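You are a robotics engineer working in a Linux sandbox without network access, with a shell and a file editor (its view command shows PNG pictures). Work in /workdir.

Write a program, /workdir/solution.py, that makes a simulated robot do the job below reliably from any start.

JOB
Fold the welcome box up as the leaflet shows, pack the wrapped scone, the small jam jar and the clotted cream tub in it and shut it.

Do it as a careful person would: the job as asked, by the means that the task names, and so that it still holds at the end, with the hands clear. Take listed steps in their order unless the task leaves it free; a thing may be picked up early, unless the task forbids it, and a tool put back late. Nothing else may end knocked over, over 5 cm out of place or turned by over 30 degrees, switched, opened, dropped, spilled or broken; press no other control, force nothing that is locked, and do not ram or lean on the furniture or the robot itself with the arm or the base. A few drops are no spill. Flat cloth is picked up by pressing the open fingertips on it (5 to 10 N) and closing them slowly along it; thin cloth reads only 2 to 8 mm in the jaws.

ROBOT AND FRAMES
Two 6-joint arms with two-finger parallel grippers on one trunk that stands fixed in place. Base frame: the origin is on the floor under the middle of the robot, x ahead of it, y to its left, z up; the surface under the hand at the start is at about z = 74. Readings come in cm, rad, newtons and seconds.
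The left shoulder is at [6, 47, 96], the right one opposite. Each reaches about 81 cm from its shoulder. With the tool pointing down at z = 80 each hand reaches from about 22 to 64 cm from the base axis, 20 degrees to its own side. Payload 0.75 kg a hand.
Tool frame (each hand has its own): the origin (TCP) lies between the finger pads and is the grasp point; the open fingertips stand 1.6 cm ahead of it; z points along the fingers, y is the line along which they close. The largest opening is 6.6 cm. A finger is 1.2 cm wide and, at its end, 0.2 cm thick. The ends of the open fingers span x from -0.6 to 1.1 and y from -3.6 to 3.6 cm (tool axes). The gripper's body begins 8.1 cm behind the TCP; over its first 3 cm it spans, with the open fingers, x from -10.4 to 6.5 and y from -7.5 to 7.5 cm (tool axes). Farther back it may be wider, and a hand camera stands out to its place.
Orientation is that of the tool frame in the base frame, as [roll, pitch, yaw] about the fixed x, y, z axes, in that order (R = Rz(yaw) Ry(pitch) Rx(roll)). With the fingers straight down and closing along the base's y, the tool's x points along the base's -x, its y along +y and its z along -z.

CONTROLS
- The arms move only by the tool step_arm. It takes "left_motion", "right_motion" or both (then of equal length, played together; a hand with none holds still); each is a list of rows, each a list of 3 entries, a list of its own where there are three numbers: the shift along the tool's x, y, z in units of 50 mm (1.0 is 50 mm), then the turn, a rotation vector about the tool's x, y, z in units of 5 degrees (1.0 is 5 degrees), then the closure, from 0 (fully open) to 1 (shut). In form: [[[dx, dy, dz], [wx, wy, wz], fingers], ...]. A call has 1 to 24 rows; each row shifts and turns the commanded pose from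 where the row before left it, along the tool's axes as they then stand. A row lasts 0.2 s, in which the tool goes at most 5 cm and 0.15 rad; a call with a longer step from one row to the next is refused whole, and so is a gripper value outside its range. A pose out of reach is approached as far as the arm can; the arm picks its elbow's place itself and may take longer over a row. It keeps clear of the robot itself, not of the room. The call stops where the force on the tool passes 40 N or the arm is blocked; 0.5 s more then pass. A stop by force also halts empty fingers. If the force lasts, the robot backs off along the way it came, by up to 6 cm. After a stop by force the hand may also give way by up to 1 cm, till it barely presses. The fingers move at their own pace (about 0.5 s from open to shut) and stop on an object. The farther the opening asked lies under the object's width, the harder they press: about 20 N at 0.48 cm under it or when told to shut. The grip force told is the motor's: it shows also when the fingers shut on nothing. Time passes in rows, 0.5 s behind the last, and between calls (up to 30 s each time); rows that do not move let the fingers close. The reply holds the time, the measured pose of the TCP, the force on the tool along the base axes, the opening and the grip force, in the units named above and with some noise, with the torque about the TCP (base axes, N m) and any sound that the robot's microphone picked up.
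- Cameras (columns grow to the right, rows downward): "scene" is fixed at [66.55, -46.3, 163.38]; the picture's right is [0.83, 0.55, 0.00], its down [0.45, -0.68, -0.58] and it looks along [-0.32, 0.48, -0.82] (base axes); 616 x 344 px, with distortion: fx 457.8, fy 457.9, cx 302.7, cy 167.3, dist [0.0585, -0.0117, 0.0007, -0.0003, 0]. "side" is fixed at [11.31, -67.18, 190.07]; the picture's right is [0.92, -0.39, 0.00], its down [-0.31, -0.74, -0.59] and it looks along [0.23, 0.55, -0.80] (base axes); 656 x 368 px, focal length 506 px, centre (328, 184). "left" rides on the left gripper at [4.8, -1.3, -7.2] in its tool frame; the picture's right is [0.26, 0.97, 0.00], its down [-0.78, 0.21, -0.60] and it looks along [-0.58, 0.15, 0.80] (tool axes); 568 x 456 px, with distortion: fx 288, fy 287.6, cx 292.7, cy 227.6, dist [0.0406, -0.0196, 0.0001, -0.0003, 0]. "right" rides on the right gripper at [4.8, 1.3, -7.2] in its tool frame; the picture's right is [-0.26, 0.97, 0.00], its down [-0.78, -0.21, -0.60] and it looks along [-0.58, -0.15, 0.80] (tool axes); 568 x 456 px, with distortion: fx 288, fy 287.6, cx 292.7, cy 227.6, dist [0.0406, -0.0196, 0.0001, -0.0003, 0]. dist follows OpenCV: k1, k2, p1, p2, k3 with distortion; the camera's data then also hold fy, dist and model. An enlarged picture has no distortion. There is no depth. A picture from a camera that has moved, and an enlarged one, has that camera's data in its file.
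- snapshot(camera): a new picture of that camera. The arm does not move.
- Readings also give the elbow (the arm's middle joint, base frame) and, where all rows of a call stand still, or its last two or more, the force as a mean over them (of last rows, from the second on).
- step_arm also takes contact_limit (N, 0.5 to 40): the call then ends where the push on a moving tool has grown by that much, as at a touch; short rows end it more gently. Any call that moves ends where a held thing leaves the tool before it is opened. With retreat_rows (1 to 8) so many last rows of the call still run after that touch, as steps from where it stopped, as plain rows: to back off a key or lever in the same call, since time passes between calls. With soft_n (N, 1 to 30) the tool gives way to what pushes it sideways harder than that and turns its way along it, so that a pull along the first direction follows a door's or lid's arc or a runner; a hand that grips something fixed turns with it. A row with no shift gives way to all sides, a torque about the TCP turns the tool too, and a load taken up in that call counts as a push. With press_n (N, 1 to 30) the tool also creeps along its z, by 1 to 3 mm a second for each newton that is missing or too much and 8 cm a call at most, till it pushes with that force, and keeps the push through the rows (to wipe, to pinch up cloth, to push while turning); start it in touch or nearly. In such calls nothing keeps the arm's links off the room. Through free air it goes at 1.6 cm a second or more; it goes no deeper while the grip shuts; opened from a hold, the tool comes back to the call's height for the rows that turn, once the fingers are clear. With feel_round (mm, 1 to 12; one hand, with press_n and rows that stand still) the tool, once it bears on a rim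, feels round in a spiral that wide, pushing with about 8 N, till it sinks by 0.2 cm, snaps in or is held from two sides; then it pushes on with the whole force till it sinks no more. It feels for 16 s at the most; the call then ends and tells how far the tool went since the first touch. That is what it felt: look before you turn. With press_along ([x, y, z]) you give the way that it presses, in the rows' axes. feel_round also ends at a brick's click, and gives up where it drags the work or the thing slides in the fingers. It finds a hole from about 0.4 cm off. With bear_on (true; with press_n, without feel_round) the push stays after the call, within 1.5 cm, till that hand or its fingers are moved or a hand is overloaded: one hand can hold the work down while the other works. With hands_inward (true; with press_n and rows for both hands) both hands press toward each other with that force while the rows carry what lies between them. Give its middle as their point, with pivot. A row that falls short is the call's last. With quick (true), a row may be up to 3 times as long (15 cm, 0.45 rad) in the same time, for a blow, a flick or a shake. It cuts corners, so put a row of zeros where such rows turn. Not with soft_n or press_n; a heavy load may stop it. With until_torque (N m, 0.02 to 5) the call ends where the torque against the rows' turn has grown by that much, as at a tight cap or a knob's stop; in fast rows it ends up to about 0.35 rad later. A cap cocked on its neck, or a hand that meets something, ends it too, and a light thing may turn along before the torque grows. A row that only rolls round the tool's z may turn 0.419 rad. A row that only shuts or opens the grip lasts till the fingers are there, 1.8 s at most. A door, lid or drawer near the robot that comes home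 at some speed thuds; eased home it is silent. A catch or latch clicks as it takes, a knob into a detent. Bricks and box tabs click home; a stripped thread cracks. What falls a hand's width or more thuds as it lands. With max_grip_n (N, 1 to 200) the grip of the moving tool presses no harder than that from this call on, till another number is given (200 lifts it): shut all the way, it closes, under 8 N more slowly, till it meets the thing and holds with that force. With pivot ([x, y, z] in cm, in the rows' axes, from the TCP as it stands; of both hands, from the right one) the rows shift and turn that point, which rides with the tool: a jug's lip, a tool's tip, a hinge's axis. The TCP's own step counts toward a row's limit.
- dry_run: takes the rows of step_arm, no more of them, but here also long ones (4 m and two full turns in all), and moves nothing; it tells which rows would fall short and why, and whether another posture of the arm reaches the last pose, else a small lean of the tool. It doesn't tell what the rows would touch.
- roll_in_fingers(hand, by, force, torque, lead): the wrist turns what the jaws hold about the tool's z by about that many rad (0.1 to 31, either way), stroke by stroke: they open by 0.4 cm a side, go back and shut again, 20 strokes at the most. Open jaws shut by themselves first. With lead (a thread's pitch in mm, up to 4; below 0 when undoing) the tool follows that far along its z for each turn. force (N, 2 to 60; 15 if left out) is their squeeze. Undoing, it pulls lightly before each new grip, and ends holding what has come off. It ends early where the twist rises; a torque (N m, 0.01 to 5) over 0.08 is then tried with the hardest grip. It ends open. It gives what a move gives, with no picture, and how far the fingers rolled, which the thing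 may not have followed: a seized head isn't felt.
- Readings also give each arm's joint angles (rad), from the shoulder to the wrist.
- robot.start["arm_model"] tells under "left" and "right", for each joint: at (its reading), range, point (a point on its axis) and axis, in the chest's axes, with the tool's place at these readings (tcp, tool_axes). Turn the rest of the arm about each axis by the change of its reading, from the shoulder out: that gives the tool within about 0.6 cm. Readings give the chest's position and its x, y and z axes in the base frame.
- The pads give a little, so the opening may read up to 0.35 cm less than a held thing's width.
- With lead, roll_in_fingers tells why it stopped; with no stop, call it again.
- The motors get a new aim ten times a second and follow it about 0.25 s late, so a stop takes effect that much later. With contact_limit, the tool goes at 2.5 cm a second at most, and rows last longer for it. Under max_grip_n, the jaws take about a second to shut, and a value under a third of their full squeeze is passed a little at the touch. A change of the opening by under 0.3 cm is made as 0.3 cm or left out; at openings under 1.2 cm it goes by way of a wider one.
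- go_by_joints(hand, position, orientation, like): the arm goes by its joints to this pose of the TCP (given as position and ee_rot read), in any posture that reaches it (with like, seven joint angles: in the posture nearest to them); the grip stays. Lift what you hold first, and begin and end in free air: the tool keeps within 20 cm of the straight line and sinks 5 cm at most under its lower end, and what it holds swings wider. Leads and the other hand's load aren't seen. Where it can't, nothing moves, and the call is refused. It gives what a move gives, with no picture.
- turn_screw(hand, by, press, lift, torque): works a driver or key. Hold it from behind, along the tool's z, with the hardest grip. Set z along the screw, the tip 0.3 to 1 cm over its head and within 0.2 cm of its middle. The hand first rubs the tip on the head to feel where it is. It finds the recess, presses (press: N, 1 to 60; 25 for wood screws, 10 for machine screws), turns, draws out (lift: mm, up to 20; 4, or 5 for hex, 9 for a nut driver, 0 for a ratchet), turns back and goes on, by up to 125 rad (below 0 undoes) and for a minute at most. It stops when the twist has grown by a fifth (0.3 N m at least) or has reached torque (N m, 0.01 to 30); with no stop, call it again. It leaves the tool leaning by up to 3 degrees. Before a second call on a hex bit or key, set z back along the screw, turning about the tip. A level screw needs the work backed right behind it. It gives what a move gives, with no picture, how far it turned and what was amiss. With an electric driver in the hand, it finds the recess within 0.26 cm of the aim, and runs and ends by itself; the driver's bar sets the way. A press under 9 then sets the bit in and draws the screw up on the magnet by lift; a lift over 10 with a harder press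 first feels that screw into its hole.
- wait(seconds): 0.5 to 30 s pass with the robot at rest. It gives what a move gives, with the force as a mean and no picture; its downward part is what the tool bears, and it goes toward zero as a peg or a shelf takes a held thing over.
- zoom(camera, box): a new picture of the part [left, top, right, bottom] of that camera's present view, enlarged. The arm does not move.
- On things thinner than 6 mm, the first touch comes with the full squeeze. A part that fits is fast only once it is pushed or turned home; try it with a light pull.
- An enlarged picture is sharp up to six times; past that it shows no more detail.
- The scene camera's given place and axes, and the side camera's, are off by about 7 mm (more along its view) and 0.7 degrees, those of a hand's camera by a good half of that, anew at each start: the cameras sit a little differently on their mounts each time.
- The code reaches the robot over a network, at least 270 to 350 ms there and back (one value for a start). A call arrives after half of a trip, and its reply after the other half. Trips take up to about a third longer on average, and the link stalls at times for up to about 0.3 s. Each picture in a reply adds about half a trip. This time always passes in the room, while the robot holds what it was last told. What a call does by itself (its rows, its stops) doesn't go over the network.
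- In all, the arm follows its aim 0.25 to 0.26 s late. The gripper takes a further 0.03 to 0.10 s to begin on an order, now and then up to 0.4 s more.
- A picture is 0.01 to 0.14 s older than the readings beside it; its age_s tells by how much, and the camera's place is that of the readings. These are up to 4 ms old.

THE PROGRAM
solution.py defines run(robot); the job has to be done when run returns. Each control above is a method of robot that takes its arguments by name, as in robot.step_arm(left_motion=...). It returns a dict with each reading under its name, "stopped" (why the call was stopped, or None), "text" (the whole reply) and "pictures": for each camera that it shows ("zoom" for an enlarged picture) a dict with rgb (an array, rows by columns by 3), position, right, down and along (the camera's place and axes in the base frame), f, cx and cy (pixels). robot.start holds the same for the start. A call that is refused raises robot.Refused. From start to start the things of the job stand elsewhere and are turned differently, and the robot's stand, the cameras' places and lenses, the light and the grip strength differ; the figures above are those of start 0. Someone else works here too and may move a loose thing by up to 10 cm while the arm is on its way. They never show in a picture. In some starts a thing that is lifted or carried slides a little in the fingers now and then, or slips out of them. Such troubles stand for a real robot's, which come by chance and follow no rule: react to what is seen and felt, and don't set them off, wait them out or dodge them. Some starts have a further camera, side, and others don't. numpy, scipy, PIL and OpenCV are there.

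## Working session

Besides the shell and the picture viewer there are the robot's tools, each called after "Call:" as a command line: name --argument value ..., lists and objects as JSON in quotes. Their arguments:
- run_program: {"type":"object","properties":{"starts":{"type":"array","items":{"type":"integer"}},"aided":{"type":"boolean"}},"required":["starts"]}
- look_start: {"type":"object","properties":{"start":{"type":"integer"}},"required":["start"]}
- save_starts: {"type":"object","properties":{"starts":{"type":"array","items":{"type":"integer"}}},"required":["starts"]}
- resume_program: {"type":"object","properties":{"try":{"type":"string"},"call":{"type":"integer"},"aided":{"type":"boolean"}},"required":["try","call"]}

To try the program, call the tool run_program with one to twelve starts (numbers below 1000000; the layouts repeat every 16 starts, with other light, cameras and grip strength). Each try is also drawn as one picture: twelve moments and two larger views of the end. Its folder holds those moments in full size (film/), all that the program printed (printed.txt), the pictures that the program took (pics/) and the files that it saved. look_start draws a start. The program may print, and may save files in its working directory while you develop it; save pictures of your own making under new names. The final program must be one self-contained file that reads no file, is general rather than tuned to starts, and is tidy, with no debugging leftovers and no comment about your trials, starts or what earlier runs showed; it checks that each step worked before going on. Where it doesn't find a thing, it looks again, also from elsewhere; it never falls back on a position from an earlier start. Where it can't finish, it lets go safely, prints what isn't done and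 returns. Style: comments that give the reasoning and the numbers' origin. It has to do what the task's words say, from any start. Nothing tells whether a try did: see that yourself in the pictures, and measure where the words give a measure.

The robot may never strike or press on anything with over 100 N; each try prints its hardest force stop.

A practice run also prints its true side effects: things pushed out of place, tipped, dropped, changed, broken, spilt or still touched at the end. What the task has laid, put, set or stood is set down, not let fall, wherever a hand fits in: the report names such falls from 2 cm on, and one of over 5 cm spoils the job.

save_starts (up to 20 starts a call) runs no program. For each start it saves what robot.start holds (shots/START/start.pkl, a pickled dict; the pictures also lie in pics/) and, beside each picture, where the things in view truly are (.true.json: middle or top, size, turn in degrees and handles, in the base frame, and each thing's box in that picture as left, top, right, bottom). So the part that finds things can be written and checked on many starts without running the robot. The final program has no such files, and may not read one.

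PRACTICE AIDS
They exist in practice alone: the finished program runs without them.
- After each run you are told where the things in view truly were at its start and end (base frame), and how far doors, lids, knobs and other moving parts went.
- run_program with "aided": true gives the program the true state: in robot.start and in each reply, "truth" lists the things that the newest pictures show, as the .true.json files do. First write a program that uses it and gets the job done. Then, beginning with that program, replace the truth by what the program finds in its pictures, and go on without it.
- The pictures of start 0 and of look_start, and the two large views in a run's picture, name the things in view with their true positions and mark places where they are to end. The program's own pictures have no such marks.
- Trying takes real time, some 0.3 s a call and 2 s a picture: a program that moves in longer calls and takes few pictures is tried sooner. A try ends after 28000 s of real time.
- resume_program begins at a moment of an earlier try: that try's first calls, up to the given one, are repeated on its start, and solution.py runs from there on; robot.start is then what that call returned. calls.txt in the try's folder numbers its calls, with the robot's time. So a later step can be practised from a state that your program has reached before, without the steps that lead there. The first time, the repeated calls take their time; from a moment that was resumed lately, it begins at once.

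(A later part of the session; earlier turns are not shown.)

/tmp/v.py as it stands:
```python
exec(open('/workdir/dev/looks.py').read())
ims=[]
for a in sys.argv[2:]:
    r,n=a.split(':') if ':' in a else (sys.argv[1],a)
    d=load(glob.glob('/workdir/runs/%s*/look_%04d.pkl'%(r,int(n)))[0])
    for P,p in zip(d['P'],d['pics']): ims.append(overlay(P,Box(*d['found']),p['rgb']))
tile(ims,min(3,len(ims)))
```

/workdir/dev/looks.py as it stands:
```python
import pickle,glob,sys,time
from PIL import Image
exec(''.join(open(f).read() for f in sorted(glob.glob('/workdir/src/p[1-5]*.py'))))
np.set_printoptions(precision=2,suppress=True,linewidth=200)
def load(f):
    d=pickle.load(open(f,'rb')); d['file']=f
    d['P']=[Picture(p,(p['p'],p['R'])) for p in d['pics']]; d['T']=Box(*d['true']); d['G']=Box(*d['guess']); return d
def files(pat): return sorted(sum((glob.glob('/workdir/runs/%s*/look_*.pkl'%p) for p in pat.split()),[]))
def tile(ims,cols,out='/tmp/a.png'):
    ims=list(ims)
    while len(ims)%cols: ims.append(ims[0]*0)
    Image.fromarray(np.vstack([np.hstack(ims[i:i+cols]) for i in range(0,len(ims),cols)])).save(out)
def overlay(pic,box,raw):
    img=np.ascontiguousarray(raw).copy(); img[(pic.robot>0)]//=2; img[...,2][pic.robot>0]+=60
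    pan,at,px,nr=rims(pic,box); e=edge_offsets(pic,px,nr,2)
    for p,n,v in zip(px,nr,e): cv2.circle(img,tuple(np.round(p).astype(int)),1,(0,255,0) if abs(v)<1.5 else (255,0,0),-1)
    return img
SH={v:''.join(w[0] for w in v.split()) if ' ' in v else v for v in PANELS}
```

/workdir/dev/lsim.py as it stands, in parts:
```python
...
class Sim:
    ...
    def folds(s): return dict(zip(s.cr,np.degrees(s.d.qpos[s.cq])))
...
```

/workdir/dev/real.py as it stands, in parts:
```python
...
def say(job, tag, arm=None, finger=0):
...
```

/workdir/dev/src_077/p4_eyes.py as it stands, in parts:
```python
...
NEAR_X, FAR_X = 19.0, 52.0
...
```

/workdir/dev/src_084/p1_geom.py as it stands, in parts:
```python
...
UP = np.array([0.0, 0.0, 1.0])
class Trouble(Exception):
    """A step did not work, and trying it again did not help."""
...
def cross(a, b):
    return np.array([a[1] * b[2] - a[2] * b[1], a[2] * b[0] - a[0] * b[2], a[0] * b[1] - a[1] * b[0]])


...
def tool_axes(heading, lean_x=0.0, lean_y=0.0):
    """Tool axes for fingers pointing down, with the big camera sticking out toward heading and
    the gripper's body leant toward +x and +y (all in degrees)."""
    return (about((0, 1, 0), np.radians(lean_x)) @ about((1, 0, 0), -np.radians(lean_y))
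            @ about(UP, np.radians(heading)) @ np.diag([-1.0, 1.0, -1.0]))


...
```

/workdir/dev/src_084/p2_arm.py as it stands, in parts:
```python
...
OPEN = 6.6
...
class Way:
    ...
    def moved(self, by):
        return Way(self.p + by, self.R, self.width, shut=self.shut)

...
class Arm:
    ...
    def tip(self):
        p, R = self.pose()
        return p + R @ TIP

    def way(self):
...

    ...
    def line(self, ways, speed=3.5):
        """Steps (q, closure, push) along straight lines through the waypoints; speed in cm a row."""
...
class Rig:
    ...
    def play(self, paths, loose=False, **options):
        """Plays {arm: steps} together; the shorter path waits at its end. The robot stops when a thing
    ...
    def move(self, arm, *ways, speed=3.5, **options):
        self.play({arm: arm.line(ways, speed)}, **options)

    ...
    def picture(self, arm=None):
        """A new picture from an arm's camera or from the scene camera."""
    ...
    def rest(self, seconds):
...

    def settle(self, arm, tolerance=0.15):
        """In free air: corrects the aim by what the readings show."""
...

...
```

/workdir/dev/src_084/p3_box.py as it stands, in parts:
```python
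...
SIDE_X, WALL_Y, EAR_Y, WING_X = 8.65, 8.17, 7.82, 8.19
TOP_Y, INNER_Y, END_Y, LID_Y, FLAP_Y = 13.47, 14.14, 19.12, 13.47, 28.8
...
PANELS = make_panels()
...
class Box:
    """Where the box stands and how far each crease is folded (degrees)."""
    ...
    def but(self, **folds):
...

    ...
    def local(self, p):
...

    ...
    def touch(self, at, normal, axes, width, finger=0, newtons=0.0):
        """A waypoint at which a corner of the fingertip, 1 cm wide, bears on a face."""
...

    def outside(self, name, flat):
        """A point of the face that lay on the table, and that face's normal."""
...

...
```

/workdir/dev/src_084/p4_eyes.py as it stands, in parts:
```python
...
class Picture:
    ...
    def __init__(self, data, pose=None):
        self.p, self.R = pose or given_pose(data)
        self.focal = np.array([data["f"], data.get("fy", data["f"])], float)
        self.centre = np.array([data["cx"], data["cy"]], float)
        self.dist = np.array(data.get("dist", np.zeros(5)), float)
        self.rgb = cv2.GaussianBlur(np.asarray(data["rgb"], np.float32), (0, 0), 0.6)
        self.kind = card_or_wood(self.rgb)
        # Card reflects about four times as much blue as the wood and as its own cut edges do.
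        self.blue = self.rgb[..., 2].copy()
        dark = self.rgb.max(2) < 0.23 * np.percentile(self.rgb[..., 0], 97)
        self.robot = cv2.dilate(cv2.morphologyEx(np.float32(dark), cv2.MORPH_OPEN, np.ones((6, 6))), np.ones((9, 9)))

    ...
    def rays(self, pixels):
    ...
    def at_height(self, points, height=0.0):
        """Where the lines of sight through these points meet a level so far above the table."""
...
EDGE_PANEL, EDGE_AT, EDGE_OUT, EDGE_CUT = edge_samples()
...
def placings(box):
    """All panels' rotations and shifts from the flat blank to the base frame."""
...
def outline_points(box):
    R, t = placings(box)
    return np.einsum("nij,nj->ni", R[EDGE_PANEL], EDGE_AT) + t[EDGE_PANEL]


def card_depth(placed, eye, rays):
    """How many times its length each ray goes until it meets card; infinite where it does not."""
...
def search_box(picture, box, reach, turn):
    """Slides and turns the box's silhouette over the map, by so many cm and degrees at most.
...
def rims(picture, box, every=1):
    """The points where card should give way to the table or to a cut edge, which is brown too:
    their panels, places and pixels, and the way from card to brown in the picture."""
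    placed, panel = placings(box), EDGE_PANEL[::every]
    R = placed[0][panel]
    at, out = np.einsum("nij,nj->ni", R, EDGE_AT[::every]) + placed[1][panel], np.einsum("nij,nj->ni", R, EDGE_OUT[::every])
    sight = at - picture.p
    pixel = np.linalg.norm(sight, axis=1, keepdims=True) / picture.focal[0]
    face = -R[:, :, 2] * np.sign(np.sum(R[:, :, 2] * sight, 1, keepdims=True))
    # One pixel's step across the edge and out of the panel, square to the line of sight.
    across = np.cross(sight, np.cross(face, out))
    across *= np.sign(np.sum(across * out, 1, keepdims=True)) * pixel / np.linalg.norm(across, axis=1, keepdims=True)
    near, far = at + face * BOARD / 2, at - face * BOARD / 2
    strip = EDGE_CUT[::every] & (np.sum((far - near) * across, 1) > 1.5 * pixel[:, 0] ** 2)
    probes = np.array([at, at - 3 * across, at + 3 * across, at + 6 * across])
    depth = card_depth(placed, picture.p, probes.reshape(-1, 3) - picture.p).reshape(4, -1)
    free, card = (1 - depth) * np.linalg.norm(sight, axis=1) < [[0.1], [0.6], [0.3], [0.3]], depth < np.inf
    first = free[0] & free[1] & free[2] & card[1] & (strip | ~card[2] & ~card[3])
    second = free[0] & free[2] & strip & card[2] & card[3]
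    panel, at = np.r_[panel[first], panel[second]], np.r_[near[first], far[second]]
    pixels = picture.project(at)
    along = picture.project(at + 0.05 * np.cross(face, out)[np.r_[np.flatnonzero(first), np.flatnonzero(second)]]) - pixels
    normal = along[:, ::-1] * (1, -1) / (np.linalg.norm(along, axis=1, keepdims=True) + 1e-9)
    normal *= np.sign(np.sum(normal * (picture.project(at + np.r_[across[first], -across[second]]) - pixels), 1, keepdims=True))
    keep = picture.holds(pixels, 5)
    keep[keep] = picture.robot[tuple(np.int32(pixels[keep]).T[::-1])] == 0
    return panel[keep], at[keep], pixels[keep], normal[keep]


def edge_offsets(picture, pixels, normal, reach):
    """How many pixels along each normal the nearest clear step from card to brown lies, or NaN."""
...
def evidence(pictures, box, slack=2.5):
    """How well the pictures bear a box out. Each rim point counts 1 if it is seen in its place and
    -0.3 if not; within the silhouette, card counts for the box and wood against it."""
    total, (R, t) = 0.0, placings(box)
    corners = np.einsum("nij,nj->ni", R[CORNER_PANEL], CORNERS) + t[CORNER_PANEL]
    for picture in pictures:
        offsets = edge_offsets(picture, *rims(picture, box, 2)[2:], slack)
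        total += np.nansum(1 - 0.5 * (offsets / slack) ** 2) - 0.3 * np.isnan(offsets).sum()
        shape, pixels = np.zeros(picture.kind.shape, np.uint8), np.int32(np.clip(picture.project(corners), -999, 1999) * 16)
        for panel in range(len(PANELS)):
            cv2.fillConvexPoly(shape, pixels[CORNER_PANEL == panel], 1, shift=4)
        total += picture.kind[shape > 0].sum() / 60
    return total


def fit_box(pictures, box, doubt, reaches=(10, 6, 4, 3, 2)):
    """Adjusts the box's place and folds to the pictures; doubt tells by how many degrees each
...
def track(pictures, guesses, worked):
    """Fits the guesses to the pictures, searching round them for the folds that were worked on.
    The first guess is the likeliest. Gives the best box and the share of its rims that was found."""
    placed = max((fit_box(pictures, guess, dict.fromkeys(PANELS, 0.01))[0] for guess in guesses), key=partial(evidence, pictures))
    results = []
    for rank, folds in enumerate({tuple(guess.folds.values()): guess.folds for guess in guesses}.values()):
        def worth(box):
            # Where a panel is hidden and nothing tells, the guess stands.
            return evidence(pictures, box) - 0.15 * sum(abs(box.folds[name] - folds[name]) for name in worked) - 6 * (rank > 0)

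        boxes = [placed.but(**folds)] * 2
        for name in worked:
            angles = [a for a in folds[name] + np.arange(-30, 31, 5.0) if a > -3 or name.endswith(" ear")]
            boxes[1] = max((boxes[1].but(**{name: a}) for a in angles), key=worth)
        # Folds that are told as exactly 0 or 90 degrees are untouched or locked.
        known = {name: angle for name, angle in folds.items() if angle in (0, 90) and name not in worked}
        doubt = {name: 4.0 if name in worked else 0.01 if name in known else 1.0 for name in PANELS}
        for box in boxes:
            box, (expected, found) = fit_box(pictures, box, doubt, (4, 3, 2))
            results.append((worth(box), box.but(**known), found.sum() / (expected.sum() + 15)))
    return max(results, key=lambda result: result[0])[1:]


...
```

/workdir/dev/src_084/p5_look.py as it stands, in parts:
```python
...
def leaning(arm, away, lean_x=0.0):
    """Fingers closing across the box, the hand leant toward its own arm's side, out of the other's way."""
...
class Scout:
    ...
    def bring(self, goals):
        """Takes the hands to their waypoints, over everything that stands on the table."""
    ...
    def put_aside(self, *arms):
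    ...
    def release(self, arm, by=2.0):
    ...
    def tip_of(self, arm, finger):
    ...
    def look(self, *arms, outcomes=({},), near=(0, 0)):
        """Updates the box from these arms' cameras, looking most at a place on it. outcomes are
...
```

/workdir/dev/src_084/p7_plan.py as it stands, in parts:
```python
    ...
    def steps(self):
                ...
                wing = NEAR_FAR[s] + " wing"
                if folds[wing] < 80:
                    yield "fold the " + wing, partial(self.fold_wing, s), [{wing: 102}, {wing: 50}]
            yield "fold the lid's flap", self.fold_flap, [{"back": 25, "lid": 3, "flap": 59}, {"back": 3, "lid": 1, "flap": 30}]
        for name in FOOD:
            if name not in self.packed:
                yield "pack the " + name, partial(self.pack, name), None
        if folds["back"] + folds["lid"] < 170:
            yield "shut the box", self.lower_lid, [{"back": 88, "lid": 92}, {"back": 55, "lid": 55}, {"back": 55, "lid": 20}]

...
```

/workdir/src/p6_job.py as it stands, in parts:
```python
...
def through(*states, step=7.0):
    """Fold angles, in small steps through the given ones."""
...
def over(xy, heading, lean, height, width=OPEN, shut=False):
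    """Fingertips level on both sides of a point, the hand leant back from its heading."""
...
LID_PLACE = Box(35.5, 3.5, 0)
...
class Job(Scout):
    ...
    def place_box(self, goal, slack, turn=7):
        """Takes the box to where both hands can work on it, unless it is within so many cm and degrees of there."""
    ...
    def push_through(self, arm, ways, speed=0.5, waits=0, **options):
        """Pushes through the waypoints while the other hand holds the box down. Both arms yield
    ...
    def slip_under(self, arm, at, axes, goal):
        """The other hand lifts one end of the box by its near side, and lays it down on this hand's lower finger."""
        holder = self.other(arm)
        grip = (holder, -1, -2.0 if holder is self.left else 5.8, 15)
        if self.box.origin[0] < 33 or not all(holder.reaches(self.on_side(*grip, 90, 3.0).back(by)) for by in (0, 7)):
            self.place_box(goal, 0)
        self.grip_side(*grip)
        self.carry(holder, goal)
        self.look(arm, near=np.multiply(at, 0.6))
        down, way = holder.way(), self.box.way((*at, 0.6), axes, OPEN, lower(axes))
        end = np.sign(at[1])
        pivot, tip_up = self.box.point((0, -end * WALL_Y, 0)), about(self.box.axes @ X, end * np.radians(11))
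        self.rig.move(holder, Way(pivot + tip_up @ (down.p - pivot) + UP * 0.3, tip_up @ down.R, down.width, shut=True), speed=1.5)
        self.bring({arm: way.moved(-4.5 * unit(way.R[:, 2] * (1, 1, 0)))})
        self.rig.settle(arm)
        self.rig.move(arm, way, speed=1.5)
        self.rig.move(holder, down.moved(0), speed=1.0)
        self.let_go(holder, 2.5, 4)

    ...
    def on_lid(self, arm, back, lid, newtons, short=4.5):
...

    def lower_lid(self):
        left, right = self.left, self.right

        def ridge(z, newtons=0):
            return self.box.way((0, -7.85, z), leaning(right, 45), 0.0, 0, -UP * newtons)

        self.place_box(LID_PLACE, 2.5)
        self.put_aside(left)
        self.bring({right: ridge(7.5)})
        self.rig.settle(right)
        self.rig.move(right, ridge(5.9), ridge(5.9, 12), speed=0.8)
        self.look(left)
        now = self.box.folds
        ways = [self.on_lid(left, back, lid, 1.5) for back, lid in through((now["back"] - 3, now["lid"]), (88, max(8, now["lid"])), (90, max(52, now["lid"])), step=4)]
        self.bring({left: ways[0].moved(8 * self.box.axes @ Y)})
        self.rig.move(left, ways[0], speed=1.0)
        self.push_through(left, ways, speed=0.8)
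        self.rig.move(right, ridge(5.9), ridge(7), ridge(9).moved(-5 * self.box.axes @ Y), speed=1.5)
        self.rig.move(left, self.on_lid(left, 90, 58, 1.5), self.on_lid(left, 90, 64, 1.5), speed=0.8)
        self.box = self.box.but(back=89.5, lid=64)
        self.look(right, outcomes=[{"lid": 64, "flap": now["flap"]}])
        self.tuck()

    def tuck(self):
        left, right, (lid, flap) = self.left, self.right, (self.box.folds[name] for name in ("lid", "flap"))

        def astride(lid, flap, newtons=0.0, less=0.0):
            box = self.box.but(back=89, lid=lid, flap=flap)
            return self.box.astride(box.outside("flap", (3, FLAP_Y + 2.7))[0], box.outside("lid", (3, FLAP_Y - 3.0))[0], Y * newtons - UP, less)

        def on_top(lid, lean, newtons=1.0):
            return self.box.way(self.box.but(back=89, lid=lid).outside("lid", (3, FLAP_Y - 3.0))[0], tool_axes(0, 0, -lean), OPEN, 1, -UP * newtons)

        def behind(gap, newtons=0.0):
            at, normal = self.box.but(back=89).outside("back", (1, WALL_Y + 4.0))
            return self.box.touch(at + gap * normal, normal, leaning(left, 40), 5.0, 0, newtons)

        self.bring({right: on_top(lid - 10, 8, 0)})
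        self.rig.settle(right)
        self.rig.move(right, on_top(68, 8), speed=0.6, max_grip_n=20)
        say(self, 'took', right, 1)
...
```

View /tmp/a.png

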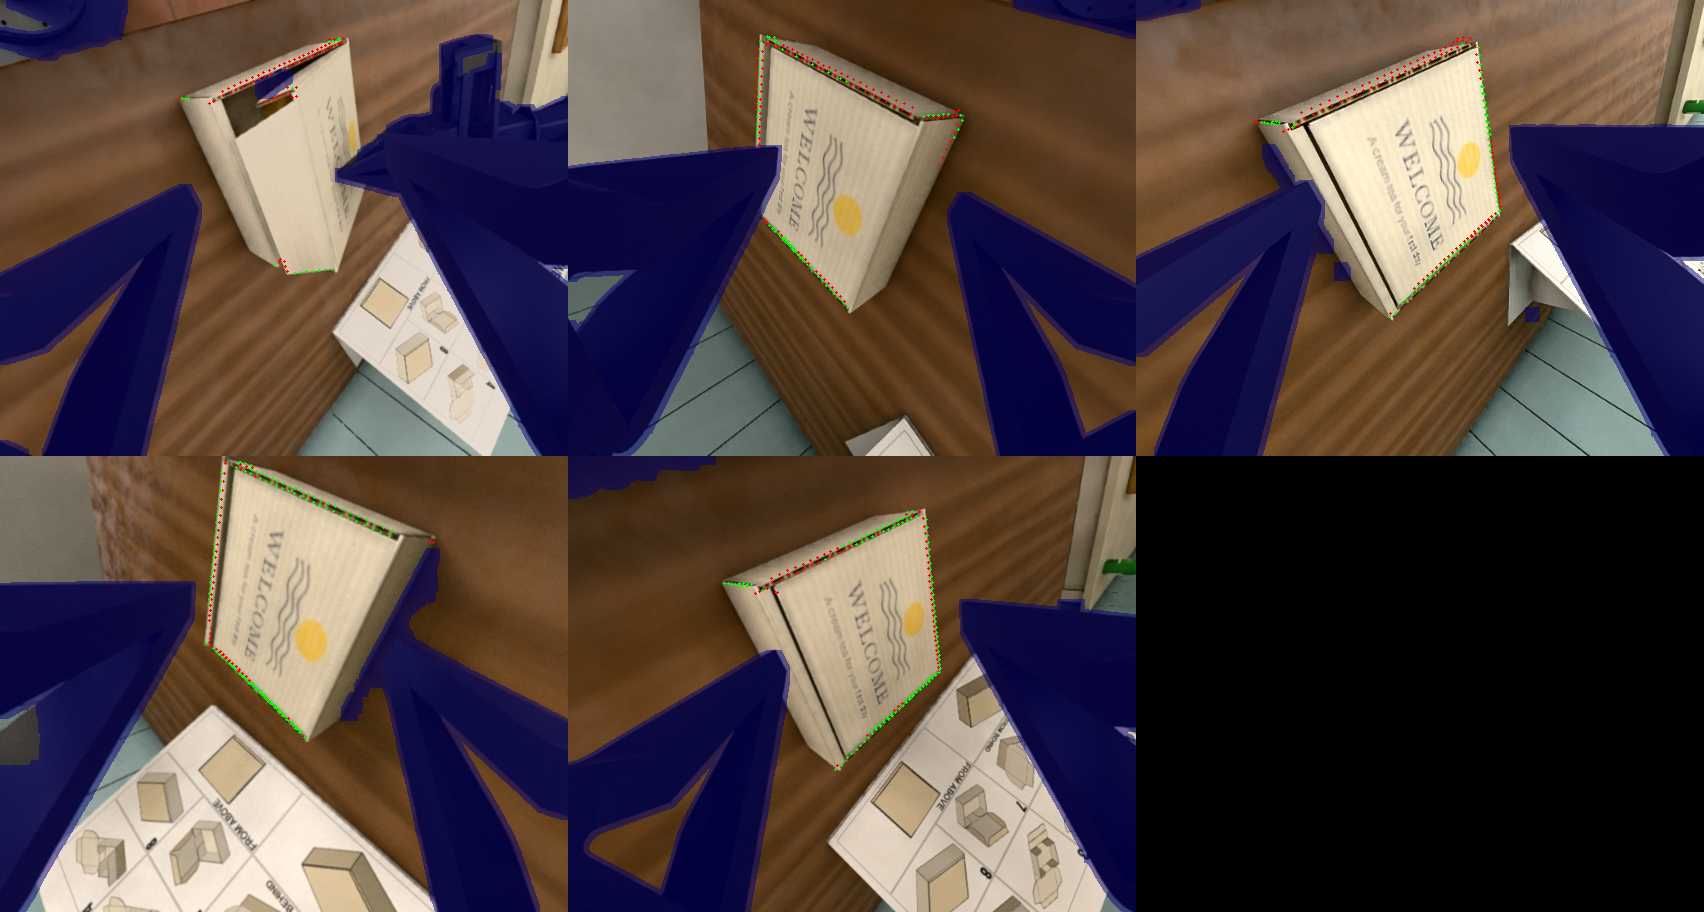

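```bash
cd /workdir; cat > /tmp/t1.py <<'EOF'
exec(open('/workdir/dev/looks.py').read())
d=load(glob.glob('/workdir/runs/083_start4/look_0826.pkl')[0]); picture=d['P'][0]; box=d['T']; every=1
placed, panel = placings(box), EDGE_PANEL[::every]
R = placed[0][panel]
at, out = np.einsum("nij,nj->ni", R, EDGE_AT[::every]) + placed[1][panel], np.einsum("nij,nj->ni", R, EDGE_OUT[::every])
sight = at - picture.p
pixel = np.linalg.norm(sight, axis=1, keepdims=True) / picture.focal[0]
face = -R[:, :, 2] * np.sign(np.sum(R[:, :, 2] * sight, 1, keepdims=True))
across = np.cross(sight, np.cross(face, out))
across *= np.sign(np.sum(across * out, 1, keepdims=True)) * pixel / np.linalg.norm(across, axis=1, keepdims=True)
probes = np.array([at, at - 3 * across, at + 3 * across, at + 6 * across])
depth = card_depth(placed, picture.p, probes.reshape(-1, 3) - picture.p).reshape(4, -1)
m=(panel==list(PANELS).index('back'))&(EDGE_AT[:,1]<8.2)
print(box.local(picture.p)); print(box.local(at[m][10]), ((1-depth)*np.linalg.norm(sight,axis=1))[:,m][:,8:12])
EOF
python3 /tmp/t1.py
```

```text
[-12.06  16.69  19.81]
[-2.2   8.16  0.14] [[0.01 0.01 0.01 0.01]
 [0.65 0.67 0.68 0.69]
 [-inf -inf -inf -inf]
 [-inf -inf -inf -inf]]
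```

```bash
cd /workdir; ls -t /tmp/*.py | head -20; grep -l "track(" /tmp/*.py dev/*.py; ls runs/08*/look_*.pkl | wc -l
```

```text
/tmp/t1.py
/tmp/k2.py
/tmp/k1.py
/tmp/b1.py
/tmp/reach.py
/tmp/sp4.py
/tmp/sp3.py
/tmp/sp2.py
/tmp/sp.py
/tmp/t7.py
/tmp/t6.py
/tmp/v.py
/tmp/t5.py
/tmp/t4.py
/tmp/t3.py
/tmp/t2.py
/tmp/c5.py
/tmp/c4.py
/tmp/c1.py
/tmp/c3.py
/tmp/t5.py
/tmp/t7.py
472
```

```bash
cd /workdir; python3 - <<'EOF'
p='src/p4_eyes.py'; s=open(p).read()
old="""    free, card = (1 - depth) * np.linalg.norm(sight, axis=1) < [[0.1], [0.6], [0.3], [0.3]], depth < np.inf
"""
new="""    # A probe is free unless other card lies in front of the edge or, inside the panel, in front of the panel.
    expected = np.ones_like(depth)
    expected[1] = np.clip(np.sum(face * sight, 1) / np.sum(face * (sight - 3 * across), 1), 0.93, 1)
    free, card = (expected - depth) * np.linalg.norm(sight, axis=1) < [[0.1], [0.6], [0.3], [0.3]], depth < np.inf
"""
assert old in s
open(p,'w').write(s.replace(old,new))
EOF
cat > dev/reg.py <<'EOF'
"""reg.py srcdir runs step: refits from the perturbed truth"""
import sys,glob
src=open('/workdir/dev/looks.py').read().replace('/workdir/src',sys.argv[1]); exec(src)
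rng=np.random.default_rng(0); res={}
for f in files(sys.argv[2])[::int(sys.argv[3])]:
    d=load(f); T=d['T']
    if d['tilt']>1 or abs(T.origin[1])>40 or 'start10' in f and '084' in f and int(f[-8:-4])>160 or '086' in f: continue
    G=Box(*(T.origin[:2]+rng.normal(0,.4,2)),T.yaw+rng.normal(0,1),T.folds)
    b,_=fit_box(d['P'],G,dict.fromkeys(PANELS,0.01)); b,(e,n)=fit_box(d['P'],b,dict.fromkeys(PANELS,1.0),(4,3,2))
    k='shut' if T.folds['back']>35 else 'flap' if T.folds['flap']>30 else 'locked' if T.folds['front']>80 else 'sides' if T.folds['near side']>60 else 'flat'
    res.setdefault(k,[]).append((n.sum()/(e.sum()+15),e.sum(),*(b.origin-T.origin)[:2],b.yaw-T.yaw))
for k,v in res.items():
    v=np.array(v); print(k,len(v),'share min/med',v[:,0].min().round(2),np.median(v[:,0]).round(2),'n',np.median(v[:,1]),'rms',np.sqrt((v[:,2:]**2).mean(0)),'max',abs(v[:,2:]).max(0))
EOF
(python3 dev/reg.py /workdir/dev/src_084 '083 084' 1 > /tmp/r_old.txt &  python3 dev/reg.py /workdir/src '083 084' 1 > /tmp/r_new.txt; wait); cat /tmp/r_old.txt; echo; cat /tmp/r_new.txt
```

```text
flat 52 share min/med 0.82 0.89 n 127.0 rms [0.11 0.07 0.21] max [0.25 0.16 0.56]
sides 156 share min/med 0.17 0.83 n 151.0 rms [0.21 0.1  0.33] max [0.99 0.34 2.2 ]
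locked 34 share min/med 0.17 0.7 n 241.0 rms [0.24 0.16 0.77] max [0.7  0.75 3.94]
flap 41 share min/med 0.55 0.66 n 441.0 rms [0.28 0.13 0.31] max [0.58 0.35 0.72]
shut 29 share min/med 0.2 0.58 n 145.0 rms [0.35 0.29 0.27] max [1.11 0.97 0.83]

flat 52 share min/med 0.82 0.9 n 162.0 rms [0.12 0.06 0.21] max [0.23 0.15 0.53]
sides 156 share min/med 0.05 0.83 n 201.0 rms [0.25 0.13 0.36] max [1.08 0.76 2.13]
locked 34 share min/med 0.16 0.7 n 278.5 rms [0.33 0.14 0.62] max [0.95 0.43 2.78]
flap 41 share min/med 0.59 0.68 n 478.0 rms [0.28 0.15 0.3 ] max [0.56 0.38 0.75]
shut 29 share min/med 0.31 0.68 n 224.0 rms [0.4  0.16 0.29] max [1.17 0.32 0.89]
```

```bash
cd /workdir; cat >> dev/reg.py <<'EOF'
EOF
sed -i "s|    res.setdefault(k,\[\])|    if len(sys.argv)>4 and (n.sum()/(e.sum()+15)<0.5 or abs(b.origin-T.origin).max()>0.55 or abs(b.yaw-T.yaw)>1.3): print(f[14:],d['at'][:20],len(d['P']),round(n.sum()/(e.sum()+15),2),e.sum(),(b.origin-T.origin)[:2],round(b.yaw-T.yaw,1),(G.origin-T.origin)[:2])\n    res.setdefault(k,[])|; s|'rms',np|'mean',v[:,2:].mean(0),'rms',np|" dev/reg.py; python3 dev/reg.py /workdir/src '083 084' 1 v
```

```text
083_start10/look_0198.pkl lift the far side 1 0.6 160.0 [-0.6   0.33] -0.3 [-0.37 -0.18]
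083_start10/look_0207.pkl lift the far side 1 0.73 138.0 [-0.57  0.26] -0.2 [-0.4  -0.08]
083_start10/look_0384.pkl raise the front 1 0.74 165.0 [ 0.6 -0. ] -0.4 [-0.88  0.02]
083_start10/look_0411.pkl raise the front 2 0.68 404.0 [ 0.72 -0.04] -0.3 [ 0.4  -0.25]
083_start10/look_0418.pkl lock the front 1 0.28 210.0 [-0.8  -0.68] 2.1 [-0.53 -0.26]
083_start10/look_0571.pkl fold the lid's flap 1 0.27 175.0 [-0.88  0.31] 1.6 [-0.56  0.2 ]
083_start2/look_0736.pkl shut the box 2 0.37 369.0 [-1.01  0.22] -0.0 [-1.51  0.1 ]
083_start4/look_0421.pkl raise the front 1 0.74 157.0 [0.4  0.16] -1.4 [0.32 0.15]
083_start4/look_0483.pkl lock the front 1 0.05 141.0 [-1.08 -0.76] 0.1 [-0.59 -0.35]
083_start4/look_0802.pkl shut the box 1 0.31 151.0 [-1.17  0.14] -0.9 [-0.37  0.78]
084_start0/look_0555.pkl fold the lid's flap 1 0.16 214.0 [ 0.95 -0.43] -2.8 [0.77 0.75]
084_start14/look_0300.pkl fold the far side 1 0.35 159.0 [-1.05 -0.06] 0.3 [-0.61 -0.63]
084_start14/look_0856.pkl shut the box 1 0.7 131.0 [0.63 0.11] 0.3 [-1.01 -0.13]
084_start14/look_0932.pkl shut the box 1 0.69 241.0 [ 0.56 -0.06] 0.1 [-0.15  0.02]
084_start15/look_0270.pkl fold the far side 1 0.33 152.0 [-0.9   0.17] 0.1 [-0.52  0.04]
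flat 52 share min/med 0.82 0.9 n 162.0 mean [-0.05  0.    0.03] rms [0.12 0.06 0.21] max [0.23 0.15 0.53]
sides 156 share min/med 0.05 0.83 n 201.0 mean [0.11 0.03 0.02] rms [0.25 0.13 0.36] max [1.08 0.76 2.13]
locked 34 share min/med 0.16 0.7 n 278.5 mean [ 0.13  0.04 -0.1 ] rms [0.33 0.14 0.62] max [0.95 0.43 2.78]
flap 41 share min/med 0.59 0.68 n 478.0 mean [ 0.26 -0.12 -0.05] rms [0.28 0.15 0.3 ] max [0.56 0.38 0.75]
shut 29 share min/med 0.31 0.68 n 224.0 mean [ 0.13  0.08 -0.03] rms [0.4  0.16 0.29] max [1.17 0.32 0.89]
```

```bash
cd /workdir; python3 - <<'EOF'
p='src/p4_eyes.py'; s=open(p).read()
old="""    placed = max((fit_box(pictures, guess, dict.fromkeys(PANELS, 0.01))[0] for guess in guesses), key=partial(evidence, pictures))
"""
new="""    def best_placed(boxes):
        return max((fit_box(pictures, box, dict.fromkeys(PANELS, 0.01))[0] for box in boxes), key=partial(evidence, pictures))

    # A fit may settle on the wrong one of two edges that lie side by side, so it is also begun from beside the best.
    placed = best_placed(guesses)
    placed = best_placed(Box(*(placed.origin[:2] + by), placed.yaw, placed.folds) for by in ((0, 0), (0.9, 0), (-0.9, 0), (0, 0.9), (0, -0.9)))
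"""
assert old in s
open(p,'w').write(s.replace(old,new))
EOF
cat > /tmp/t1.py <<'EOF'
exec(open('/workdir/dev/looks.py').read())
outs=[dict(back=88,lid=93,flap=87),dict(back=50,lid=47,flap=62),dict(back=48,lid=20,flap=59)]
for f in files('083 084'):
    d=pickle.load(open(f,'rb'))
    if not d['at'].startswith('shut') or len(d['pics'])<2: continue
    d=load(f); T=d['T']; t=time.time()
    gs=[d['G'].but(**o) for o in outs+[{}]]
    b,sh=track(d['P'],gs+[search_box(d['P'][0],g,13,16)[0] for g in gs],['back','lid','flap'])
    print(f[14:],'%.2f'%sh,(b.origin-T.origin)[:2],[(round(T.folds[k]),round(b.folds[k])) for k in ('back','lid','flap')],'%.1fs'%(time.time()-t))
EOF
python3 /tmp/t1.py
```

```text
083_start2/look_0687.pkl 0.53 [-0.03  0.2 ] [(88, 60), (93, 20), (86, 39)] 2.5s
083_start2/look_0729.pkl 0.43 [-0.05  0.33] [(88, 54), (95, 20), (85, 51)] 2.5s
083_start2/look_0736.pkl 0.83 [-0.    0.07] [(88, 89), (95, 92), (85, 69)] 2.5s
083_start4/look_0826.pkl 0.76 [0.17 0.12] [(88, 88), (93, 93), (87, 87)] 2.5s
084_start0/look_0671.pkl 0.53 [0.01 0.22] [(51, 57), (46, 44), (69, 33)] 2.5s
084_start0/look_0720.pkl 0.66 [0.17 0.13] [(88, 89), (94, 91), (86, 72)] 2.5s
084_start14/look_0765.pkl 0.44 [-0.25 -0.24] [(49, 52), (49, 46), (54, 52)] 2.4s
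084_start14/look_0812.pkl 0.58 [0.31 0.09] [(52, 55), (50, 48), (73, 47)] 2.5s
084_start14/look_0819.pkl 0.63 [ 0.16 -0.03] [(49, 53), (52, 49), (73, 33)] 2.4s
084_start14/look_0826.pkl 0.45 [ 0.18 -0.22] [(49, 46), (52, 54), (73, 73)] 2.3s
084_start14/look_0887.pkl 0.43 [0.44 1.59] [(28, 47), (61, 49), (73, 62)] 2.4s
084_start14/look_0894.pkl 0.43 [0.63 2.14] [(28, 50), (61, 46), (73, 64)] 2.3s
084_start14/look_0901.pkl 0.28 [1.03 2.56] [(28, 51), (61, 47), (73, 87)] 2.3s
084_start14/look_0942.pkl 0.30 [-0.04  3.41] [(15, 23), (58, 68), (73, 96)] 2.3s
084_start14/look_0949.pkl 0.41 [-0.12  3.93] [(15, 26), (58, 61), (73, 77)] 2.4s
084_start14/look_0956.pkl 0.57 [-0.11 -0.12] [(15, 19), (58, 53), (73, 82)] 2.4s
084_start14/look_0965.pkl 0.32 [0.06 3.4 ] [(15, 24), (58, 62), (73, 89)] 2.4s
084_start14/look_0972.pkl 0.44 [0.03 3.91] [(15, 22), (58, 65), (73, 76)] 2.4s
084_start14/look_0979.pkl 0.57 [-0.03 -0.21] [(15, 20), (58, 51), (73, 85)] 2.3s
084_start14/look_0988.pkl 0.31 [0.1 3.3] [(15, 24), (58, 67), (73, 101)] 2.4s
084_start14/look_0995.pkl 0.43 [-0.04  4.07] [(15, 26), (58, 62), (73, 57)] 2.4s
084_start14/look_1002.pkl 0.57 [ 0.08 -0.19] [(15, 22), (58, 49), (73, 86)] 2.4s
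```

```bash
cd /workdir; cat > /tmp/t2.py <<'EOF'
exec(open('/workdir/dev/looks.py').read())
d=load('/workdir/runs/083_start2/look_0687.pkl'); T=d['T']
outs=[dict(back=88,lid=93,flap=87),dict(back=50,lid=47,flap=62),dict(back=48,lid=20,flap=59)]
gs=[d['G'].but(**o) for o in outs+[{}]]
b,sh=track(d['P'],gs+[search_box(d['P'][0],g,13,16)[0] for g in gs],['back','lid','flap'])
Tf=fit_box(d['P'],T,dict.fromkeys(PANELS,1))[0]
ims=[]
for box in (Tf,b):
    for P,p in zip(d['P'],d['pics']):
        o=edge_offsets(P,*rims(P,box,2)[2:],2.5); r=np.nansum(1-0.5*(o/2.5)**2)-0.3*np.isnan(o).sum()
        print(round(r),len(o),round(evidence([P],box)-r))
for P,p in zip(d['P'],d['pics']): ims+=[overlay(P,b,p['rgb']),np.uint8(np.repeat(P.kind[...,None]*127+127,3,2))]
tile(ims,4)
EOF
python3 /tmp/t2.py
```

```text
64 96 562
111 123 520
32 82 910
54 125 331
```

View /tmp/a.png

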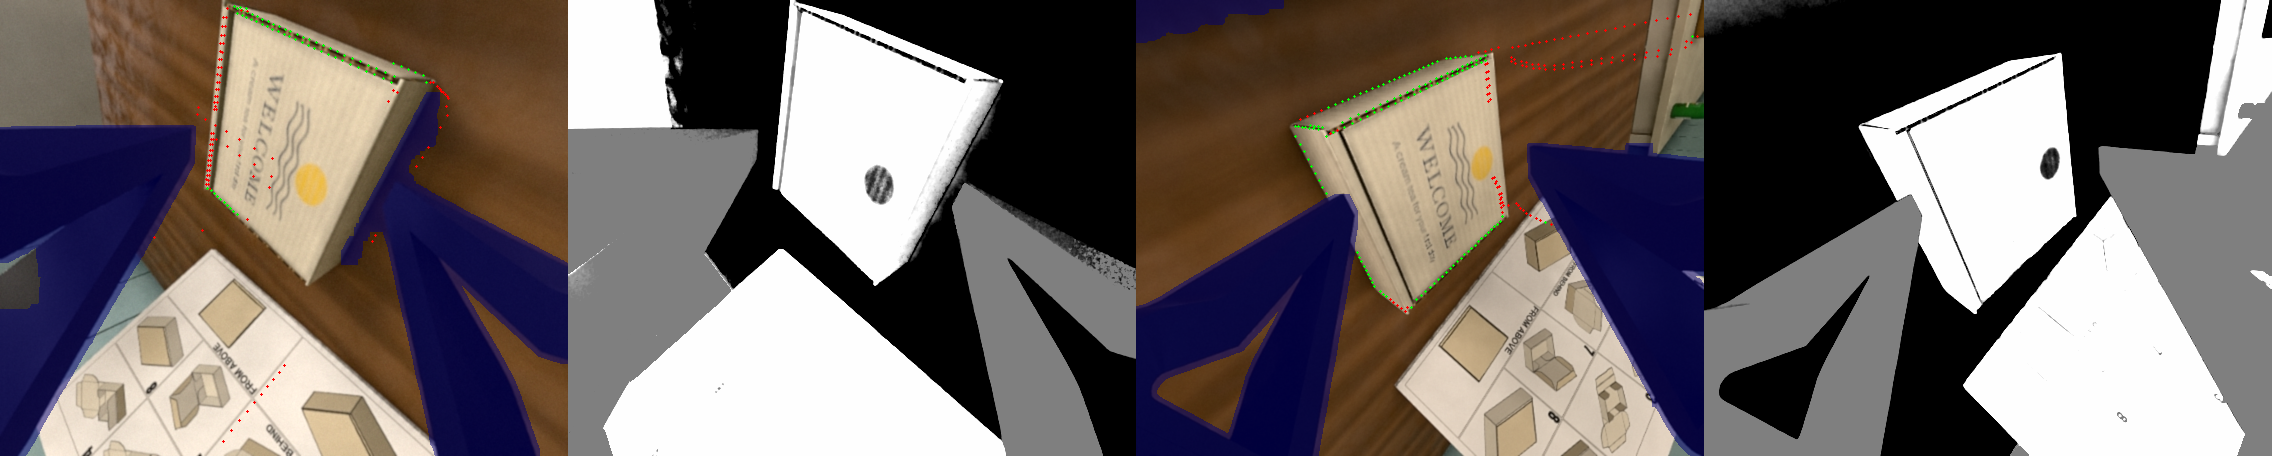

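```bash
cd /workdir; python3 - <<'EOF'
p='src/p4_eyes.py'; s=open(p).read()
old="""        # Card reflects about four times as much blue"""
new="""        # The leaflet and the floor look like card, so card tells something only where the table is behind it.
        pixels = np.mgrid[:self.rgb.shape[0]:4, :self.rgb.shape[1]:4][::-1].transpose(1, 2, 0)
        x, y, _ = self.at_height(self.p + self.rays(pixels)).T
        table = np.float32((NEAR_X + 4 < x) & (x < FAR_X + 2) & (-30 < y) & (y < 55)).reshape(pixels.shape[:2])
        self.support = self.kind * np.where(self.kind > 0, cv2.resize(table, self.kind.shape[::-1]), 2)
        # Card reflects about four times as much blue"""
assert old in s
s=s.replace(old,new).replace("total += picture.kind[shape > 0].sum() / 60","total += picture.support[shape > 0].sum() / 60")
open(p,'w').write(s)
EOF
cat > dev/reg2.py <<'EOF'
"""reg2.py srcdir runs [v]: the after-step looks with their outcomes"""
import sys,glob
src=open('/workdir/dev/looks.py').read().replace('/workdir/src',sys.argv[1]); exec(src)
L=("front","top","inner")
def outcomes(at):
    w=at.split(); what=at.split(' the ',1)[-1]
    if at.startswith('lift'): return [{what:23}]
    if at.endswith('side'): e=[f'{w[2]} {x} ear' for x in ('front','back')]; return [{what:93}|dict.fromkeys(e,-42),{what:70}|dict.fromkeys(e,.1)]
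    if at.endswith('ear'): return [{what:90.1},{what:30}]
    if at.startswith('raise'): return [dict(zip(L,s)) for s in ((25,2,54),(10,2,10))]
    if at.startswith('lock'): return [dict(zip(L,s)) for s in ((90,90,90),(52,35,79))]
    if at.endswith('wing'): return [{what:102},{what:50}]
    if at.endswith('flap'): return [{"back":25,"lid":3,"flap":59},{"back":3,"lid":1,"flap":30}]
    if at.startswith('shut'): return [dict(back=88,lid=93,flap=87),dict(back=50,lid=47,flap=62),dict(back=48,lid=20,flap=59)]
    return [{}]
res=[]
for f in files(sys.argv[2]):
    d=pickle.load(open(f,'rb'))
    if len(d['pics'])<2 or d['tilt']>1 or '084_start10' in f and int(f[-8:-4])>160 or '084_start14' in f and int(f[-8:-4])>830 or '084_start15' in f and int(f[-8:-4])>300: continue
    d=load(f); T=d['T']; outs=outcomes(d['at']); worked=[n for n in outs[-1] if n!='top']
    gs=[d['G'].but(**o) for o in outs+[{}]]
    b,sh=track(d['P'],gs+[search_box(d['P'][0],g,13,16)[0] for g in gs],worked)
    e={SH[k]:(round(T.folds[k]),round(b.folds[k])) for k in worked if abs(T.folds[k]-b.folds[k])>6}
    res.append((sh,*(b.origin-T.origin)[:2],b.yaw-T.yaw,np.mean([abs(T.folds[k]-b.folds[k]) for k in worked] or [0])))
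    if e or sh<0.5 or np.abs(res[-1][1:3]).max()>0.6: print(f[14:],d['at'][:18],'%.2f'%sh,(b.origin-T.origin)[:2],e)
v=np.array(res); print(len(v),'share',np.percentile(v[:,0],[0,5,50]),'rms',np.sqrt((v[:,1:]**2).mean(0)))
EOF
(python3 dev/reg2.py /workdir/dev/src_084 '083 084' > /tmp/r_old.txt &  python3 dev/reg2.py /workdir/src '083 084' > /tmp/r_new.txt; wait); cat /tmp/r_old.txt; echo; cat /tmp/r_new.txt
```

```text
083_start10/look_0455.pkl lock the front 0.69 [0.2  0.16] {'inner': (95, 85)}
083_start10/look_0524.pkl fold the near wing 0.66 [0.13 0.07] {'nw': (103, 96)}
083_start15/look_0235.pkl lift the far side 0.10 [ 2.41 -8.34] {}
083_start15/look_0242.pkl lift the far side 0.14 [ 1.72 -3.73] {'fs': (19, 26)}
083_start2/look_0332.pkl fold the near fron 0.72 [-0.06  0.03] {'nfe': (90, 30)}
083_start2/look_0360.pkl fold the near fron 0.74 [-0.07  0.02] {'nfe': (92, 30)}
083_start2/look_0580.pkl fold the lid's fla 0.45 [-0.05  0.2 ] {'lid': (0, 10)}
083_start2/look_0687.pkl shut the box 0.50 [0.01 0.29] {'back': (88, 59), 'lid': (93, 22), 'flap': (86, 49)}
083_start2/look_0729.pkl shut the box 0.40 [-0.03  0.28] {'back': (88, 54), 'lid': (95, 20), 'flap': (85, 49)}
083_start2/look_0736.pkl shut the box 0.72 [-0.17  0.02] {'flap': (85, 67)}
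083_start4/look_0477.pkl lock the front 0.59 [0.08 0.06] {'inner': (78, 46)}
083_start4/look_0503.pkl lock the front 0.76 [0.16 0.13] {'inner': (81, 54)}
083_start4/look_0528.pkl lock the front 0.79 [0.08 0.19] {'inner': (81, 55)}
083_start4/look_0576.pkl lock the front 0.70 [0.22 0.31] {'inner': (100, 90)}
084_start0/look_0584.pkl fold the lid's fla 0.59 [-0.02 -0.04] {'flap': (59, 65)}
084_start0/look_0671.pkl shut the box 0.53 [0.13 0.1 ] {'flap': (69, 30)}
084_start14/look_0765.pkl shut the box 0.46 [-0.26 -0.1 ] {}
084_start14/look_0812.pkl shut the box 0.52 [ 0.33 -0.02] {'flap': (73, 47)}
084_start14/look_0819.pkl shut the box 0.40 [0.34 1.28] {'back': (49, 60), 'flap': (73, 33)}
084_start14/look_0826.pkl shut the box 0.45 [0.53 0.92] {}
122 share [0.1  0.46 0.81] rms [ 0.32  0.85  1.59 10.6 ]

083_start15/look_0235.pkl lift the far side 0.14 [ 2.52 -4.93] {'fs': (19, 13)}
083_start15/look_0242.pkl lift the far side 0.17 [ 1.44 -1.8 ] {}
083_start2/look_0580.pkl fold the lid's fla 0.49 [-0.03  0.2 ] {'lid': (0, 10), 'flap': (58, 43)}
083_start2/look_0736.pkl shut the box 0.83 [-0.    0.07] {'flap': (85, 69)}
083_start4/look_0477.pkl lock the front 0.65 [0.07 0.03] {'inner': (78, 47)}
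083_start4/look_0503.pkl lock the front 0.75 [0.34 0.17] {'inner': (81, 54)}
083_start4/look_0528.pkl lock the front 0.76 [0.25 0.23] {'inner': (81, 55)}
083_start4/look_0576.pkl lock the front 0.72 [0.4 0.4] {'inner': (100, 90)}
083_start4/look_0689.pkl fold the lid's fla 0.66 [0.26 0.15] {'flap': (58, 71)}
084_start0/look_0584.pkl fold the lid's fla 0.61 [ 0.05 -0.07] {'flap': (59, 66)}
084_start0/look_0671.pkl shut the box 0.52 [0.07 0.23] {'flap': (69, 62)}
084_start0/look_0720.pkl shut the box 0.66 [0.17 0.13] {'flap': (86, 72)}
084_start14/look_0409.pkl fold the near back 0.72 [0.17 0.02] {'nbe': (90, 29)}
084_start14/look_0765.pkl shut the box 0.54 [ 0.02 -0.1 ] {'flap': (54, 65)}
084_start14/look_0812.pkl shut the box 0.38 [0.47 1.98] {'back': (52, 97), 'lid': (50, 83), 'flap': (73, 54)}
084_start14/look_0819.pkl shut the box 0.35 [0.69 1.92] {'back': (49, 77), 'lid': (52, 26), 'flap': (73, 85)}
084_start14/look_0826.pkl shut the box 0.43 [ 0.21 -0.22] {'flap': (73, 84)}
122 share [0.14 0.52 0.78] rms [0.34 0.55 0.85 7.32]
```

```bash
cd /workdir; python3 - <<'EOF'
p='src/p4_eyes.py'; s=open(p).read()
old=s[s.index("    def best_placed(boxes):"):s.index("    results = []\n")]
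new="""    def placed(box):
        return fit_box(pictures, box, dict.fromkeys(PANELS, 0.01))[0]

    fits = [placed(guess) for guess in guesses]
    best = max(fits, key=partial(evidence, pictures))
    # A fit may settle on the wrong one of two edges that lie side by side, so it is also begun from beside the best.
    best = max([best] + [placed(Box(*(best.origin[:2] + by), best.yaw, best.folds)) for by in ((0.9, 0), (-0.9, 0), (0, 0.9), (0, -0.9))],
               key=partial(evidence, pictures))
"""
s=s.replace(old,new)
old="        boxes = [placed.but(**folds)] * 2\n"
new="        boxes = [max([best.but(**folds)] + [fit for fit, guess in zip(fits, guesses) if guess.folds == folds], key=worth)] * 2\n"
assert old in s
s=s.replace(old,new)
open(p,'w').write(s)
EOF
python3 dev/reg2.py /workdir/src '083 084'; python3 /tmp/v.py 083_start2 580
```

```text
083_start15/look_0235.pkl lift the far side 0.14 [ 2.52 -4.93] {'fs': (19, 13)}
083_start15/look_0242.pkl lift the far side 0.17 [ 1.44 -1.8 ] {}
083_start2/look_0580.pkl fold the lid's fla 0.49 [-0.03  0.2 ] {'lid': (0, 10), 'flap': (58, 43)}
083_start2/look_0736.pkl shut the box 0.83 [-0.    0.07] {'flap': (85, 69)}
083_start4/look_0477.pkl lock the front 0.67 [0.07 0.05] {'inner': (78, 47)}
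083_start4/look_0503.pkl lock the front 0.75 [0.31 0.13] {'inner': (81, 54)}
083_start4/look_0528.pkl lock the front 0.75 [0.26 0.22] {'inner': (81, 55)}
083_start4/look_0576.pkl lock the front 0.72 [0.4  0.41] {'inner': (100, 90)}
083_start4/look_0689.pkl fold the lid's fla 0.66 [0.26 0.15] {'flap': (58, 71)}
084_start0/look_0671.pkl shut the box 0.52 [0.07 0.23] {'flap': (69, 62)}
084_start0/look_0720.pkl shut the box 0.66 [0.17 0.13] {'flap': (86, 72)}
084_start14/look_0409.pkl fold the near back 0.72 [0.17 0.02] {'nbe': (90, 29)}
084_start14/look_0765.pkl shut the box 0.54 [ 0.02 -0.1 ] {'flap': (54, 65)}
084_start14/look_0812.pkl shut the box 0.38 [0.47 1.98] {'back': (52, 97), 'lid': (50, 83), 'flap': (73, 54)}
084_start14/look_0819.pkl shut the box 0.36 [0.18 0.57] {'back': (49, 58), 'lid': (52, 59), 'flap': (73, 67)}
084_start14/look_0826.pkl shut the box 0.43 [ 0.21 -0.22] {'flap': (73, 84)}
122 share [0.14 0.52 0.77] rms [0.33 0.53 0.84 7.08]
```

```bash
cd /workdir; python3 - <<'EOF'
p='src/p6_job.py'; s=open(p).read()
old=s[s.index("    def lower_lid(self):"):]
new='''    def lower_lid(self):
        """The right hand holds the front down while the left one pushes the lid up and over."""
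        left, right = self.left, self.right

        def ridge(z, newtons=0):
            return self.box.way((0, -7.85, z), leaning(right, 45), 0.0, 0, -UP * newtons)

        self.place_box(LID_PLACE, 2.5)
        self.put_aside(left)
        self.bring({right: ridge(7.5)})
        self.rig.settle(right)
        self.rig.move(right, ridge(5.9), ridge(5.9, 12), speed=0.8)
        self.look(left)
        # Pictures tell the lid's slope better than either crease; a free back wall stands at 52 degrees at most.
        back = min(52, self.box.folds["back"])
        lid, start = self.box.folds["back"] + self.box.folds["lid"] - back, right.tip()
        ways = [self.on_lid(left, *state, 1.5) for state in through((back - 3, lid), (88, max(8, lid)), (90, max(52, lid)), step=4)]
        self.bring({left: ways[0].moved(8 * self.box.axes @ Y)})
        say(self, 'ready', left)
        self.rig.move(left, ways[0], speed=1.0)
        say(self, 'at', left)
        self.push_through(left, ways, speed=0.8)
        self.box = Box(*(self.box.origin + right.tip() - start)[:2], self.box.yaw, self.box.folds)
        say(self, 'over %s' % self.box.origin[:2].round(1), left)
        self.rig.move(right, ridge(5.9), ridge(7), ridge(9).moved(-5 * self.box.axes @ Y), speed=1.5)
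        self.rig.move(left, self.on_lid(left, 90, 58, 1.5), self.on_lid(left, 90, 64, 1.5), speed=0.8)
        say(self, 'lower', left)
        self.box = self.box.but(back=89.5, lid=64, flap=60)
        self.tuck()

    def tuck(self):
        """The right hand takes the lid's edge between its fingers, bends the flap in and dips it behind
        the front, while the left one backs the box. The flap then springs against the front and holds the lid."""
        left, right = self.left, self.right

        def top(lid):
            return self.box.but(back=89, lid=lid).outside("lid", (3, FLAP_Y - 3.0))[0]

        def astride(lid, flap, newtons=0.0):
            at, _ = self.box.but(back=89, lid=lid, flap=flap).outside("flap", (3, FLAP_Y + 2.4))
            return self.box.astride(at, top(lid), Y * newtons - UP * (1 + newtons / 2))

        def on_top(lid, lean=10, width=OPEN, newtons=3.0):
            return self.box.way(top(lid), tool_axes(0, 0, -lean), width, 1, -UP * newtons)

        def behind(gap, newtons=0.0):
            at, normal = self.box.but(back=89).outside("back", (1, WALL_Y + 4.0))
            return self.box.touch(at + gap * normal, normal, leaning(left, 40), 5.0, 0, newtons)

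        self.bring({right: on_top(54, newtons=0)})
        self.rig.settle(right)
        self.rig.move(right, on_top(68, newtons=1), speed=0.6, max_grip_n=20)
        say(self, 'took', right, 1)
        self.rig.move(left, left.way().back(3), behind(3.5).moved(UP * 4), behind(1.5), speed=2.0)
        self.rig.settle(left)
        self.rig.move(left, behind(0, 1), speed=0.5)
        say(self, 'behind', left)
        ways = [astride(68, flap, 3 * (flap - 52) / 56) for flap, in through((52,), (108,))]
        self.rig.play({left: left.line([behind(0, 3)]), right: right.line(ways, 0.6)}, loose=True)
        say(self, 'bent', right, -1)
        # From 79 degrees on, the flap's end is well below the front's top.
        for lid in (80, 83, 86):
            self.rig.move(right, astride(lid, 104, 3), speed=0.6, loose=True)
            say(self, 'dip', right, -1)
            if self.tip_of(right, 1)[2] < top(79)[2]:
                break
        # The lower finger has to come out over the front.
        self.rig.play({left: left.line([behind(0, 1)]),
                       right: right.line([on_top(80, 20, 3.6), on_top(80, 10, 4.5), on_top(80)], 0.6)}, loose=True)
        say(self, 'in', right, 1)
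        for lid in (85, 89, 92):
            self.rig.move(right, on_top(lid), speed=0.4)
            say(self, 'l%.0f' % lid, right, 1)
            if self.tip_of(right, 1)[2] > top(lid)[2] + 0.6:
                raise Trouble("the flap did not go in")
        self.rig.rest(4)
        self.release(right, 5)
        say(self, 'free')
        self.rig.move(left, behind(3), behind(3).moved(UP * 6))
'''
s=s.replace(old,new)
open(p,'w').write(s)
p='src/p7_plan.py'; s=open(p).read()
old='''[{"back": 88, "lid": 92}, {"back": 55, "lid": 55}, {"back": 55, "lid": 20}]'''
new='''[dict(zip(("back", "lid", "flap"), state))
                                                   for state in ((88, 93, 87), (50, 47, 64), (48, 20, 59))]'''
assert old in s
open(p,'w').write(s.replace(old,new))
EOF
python3 dev/build.py dev/body.py 084_start0 623
```

```text
resume 084_start0 call 623
```

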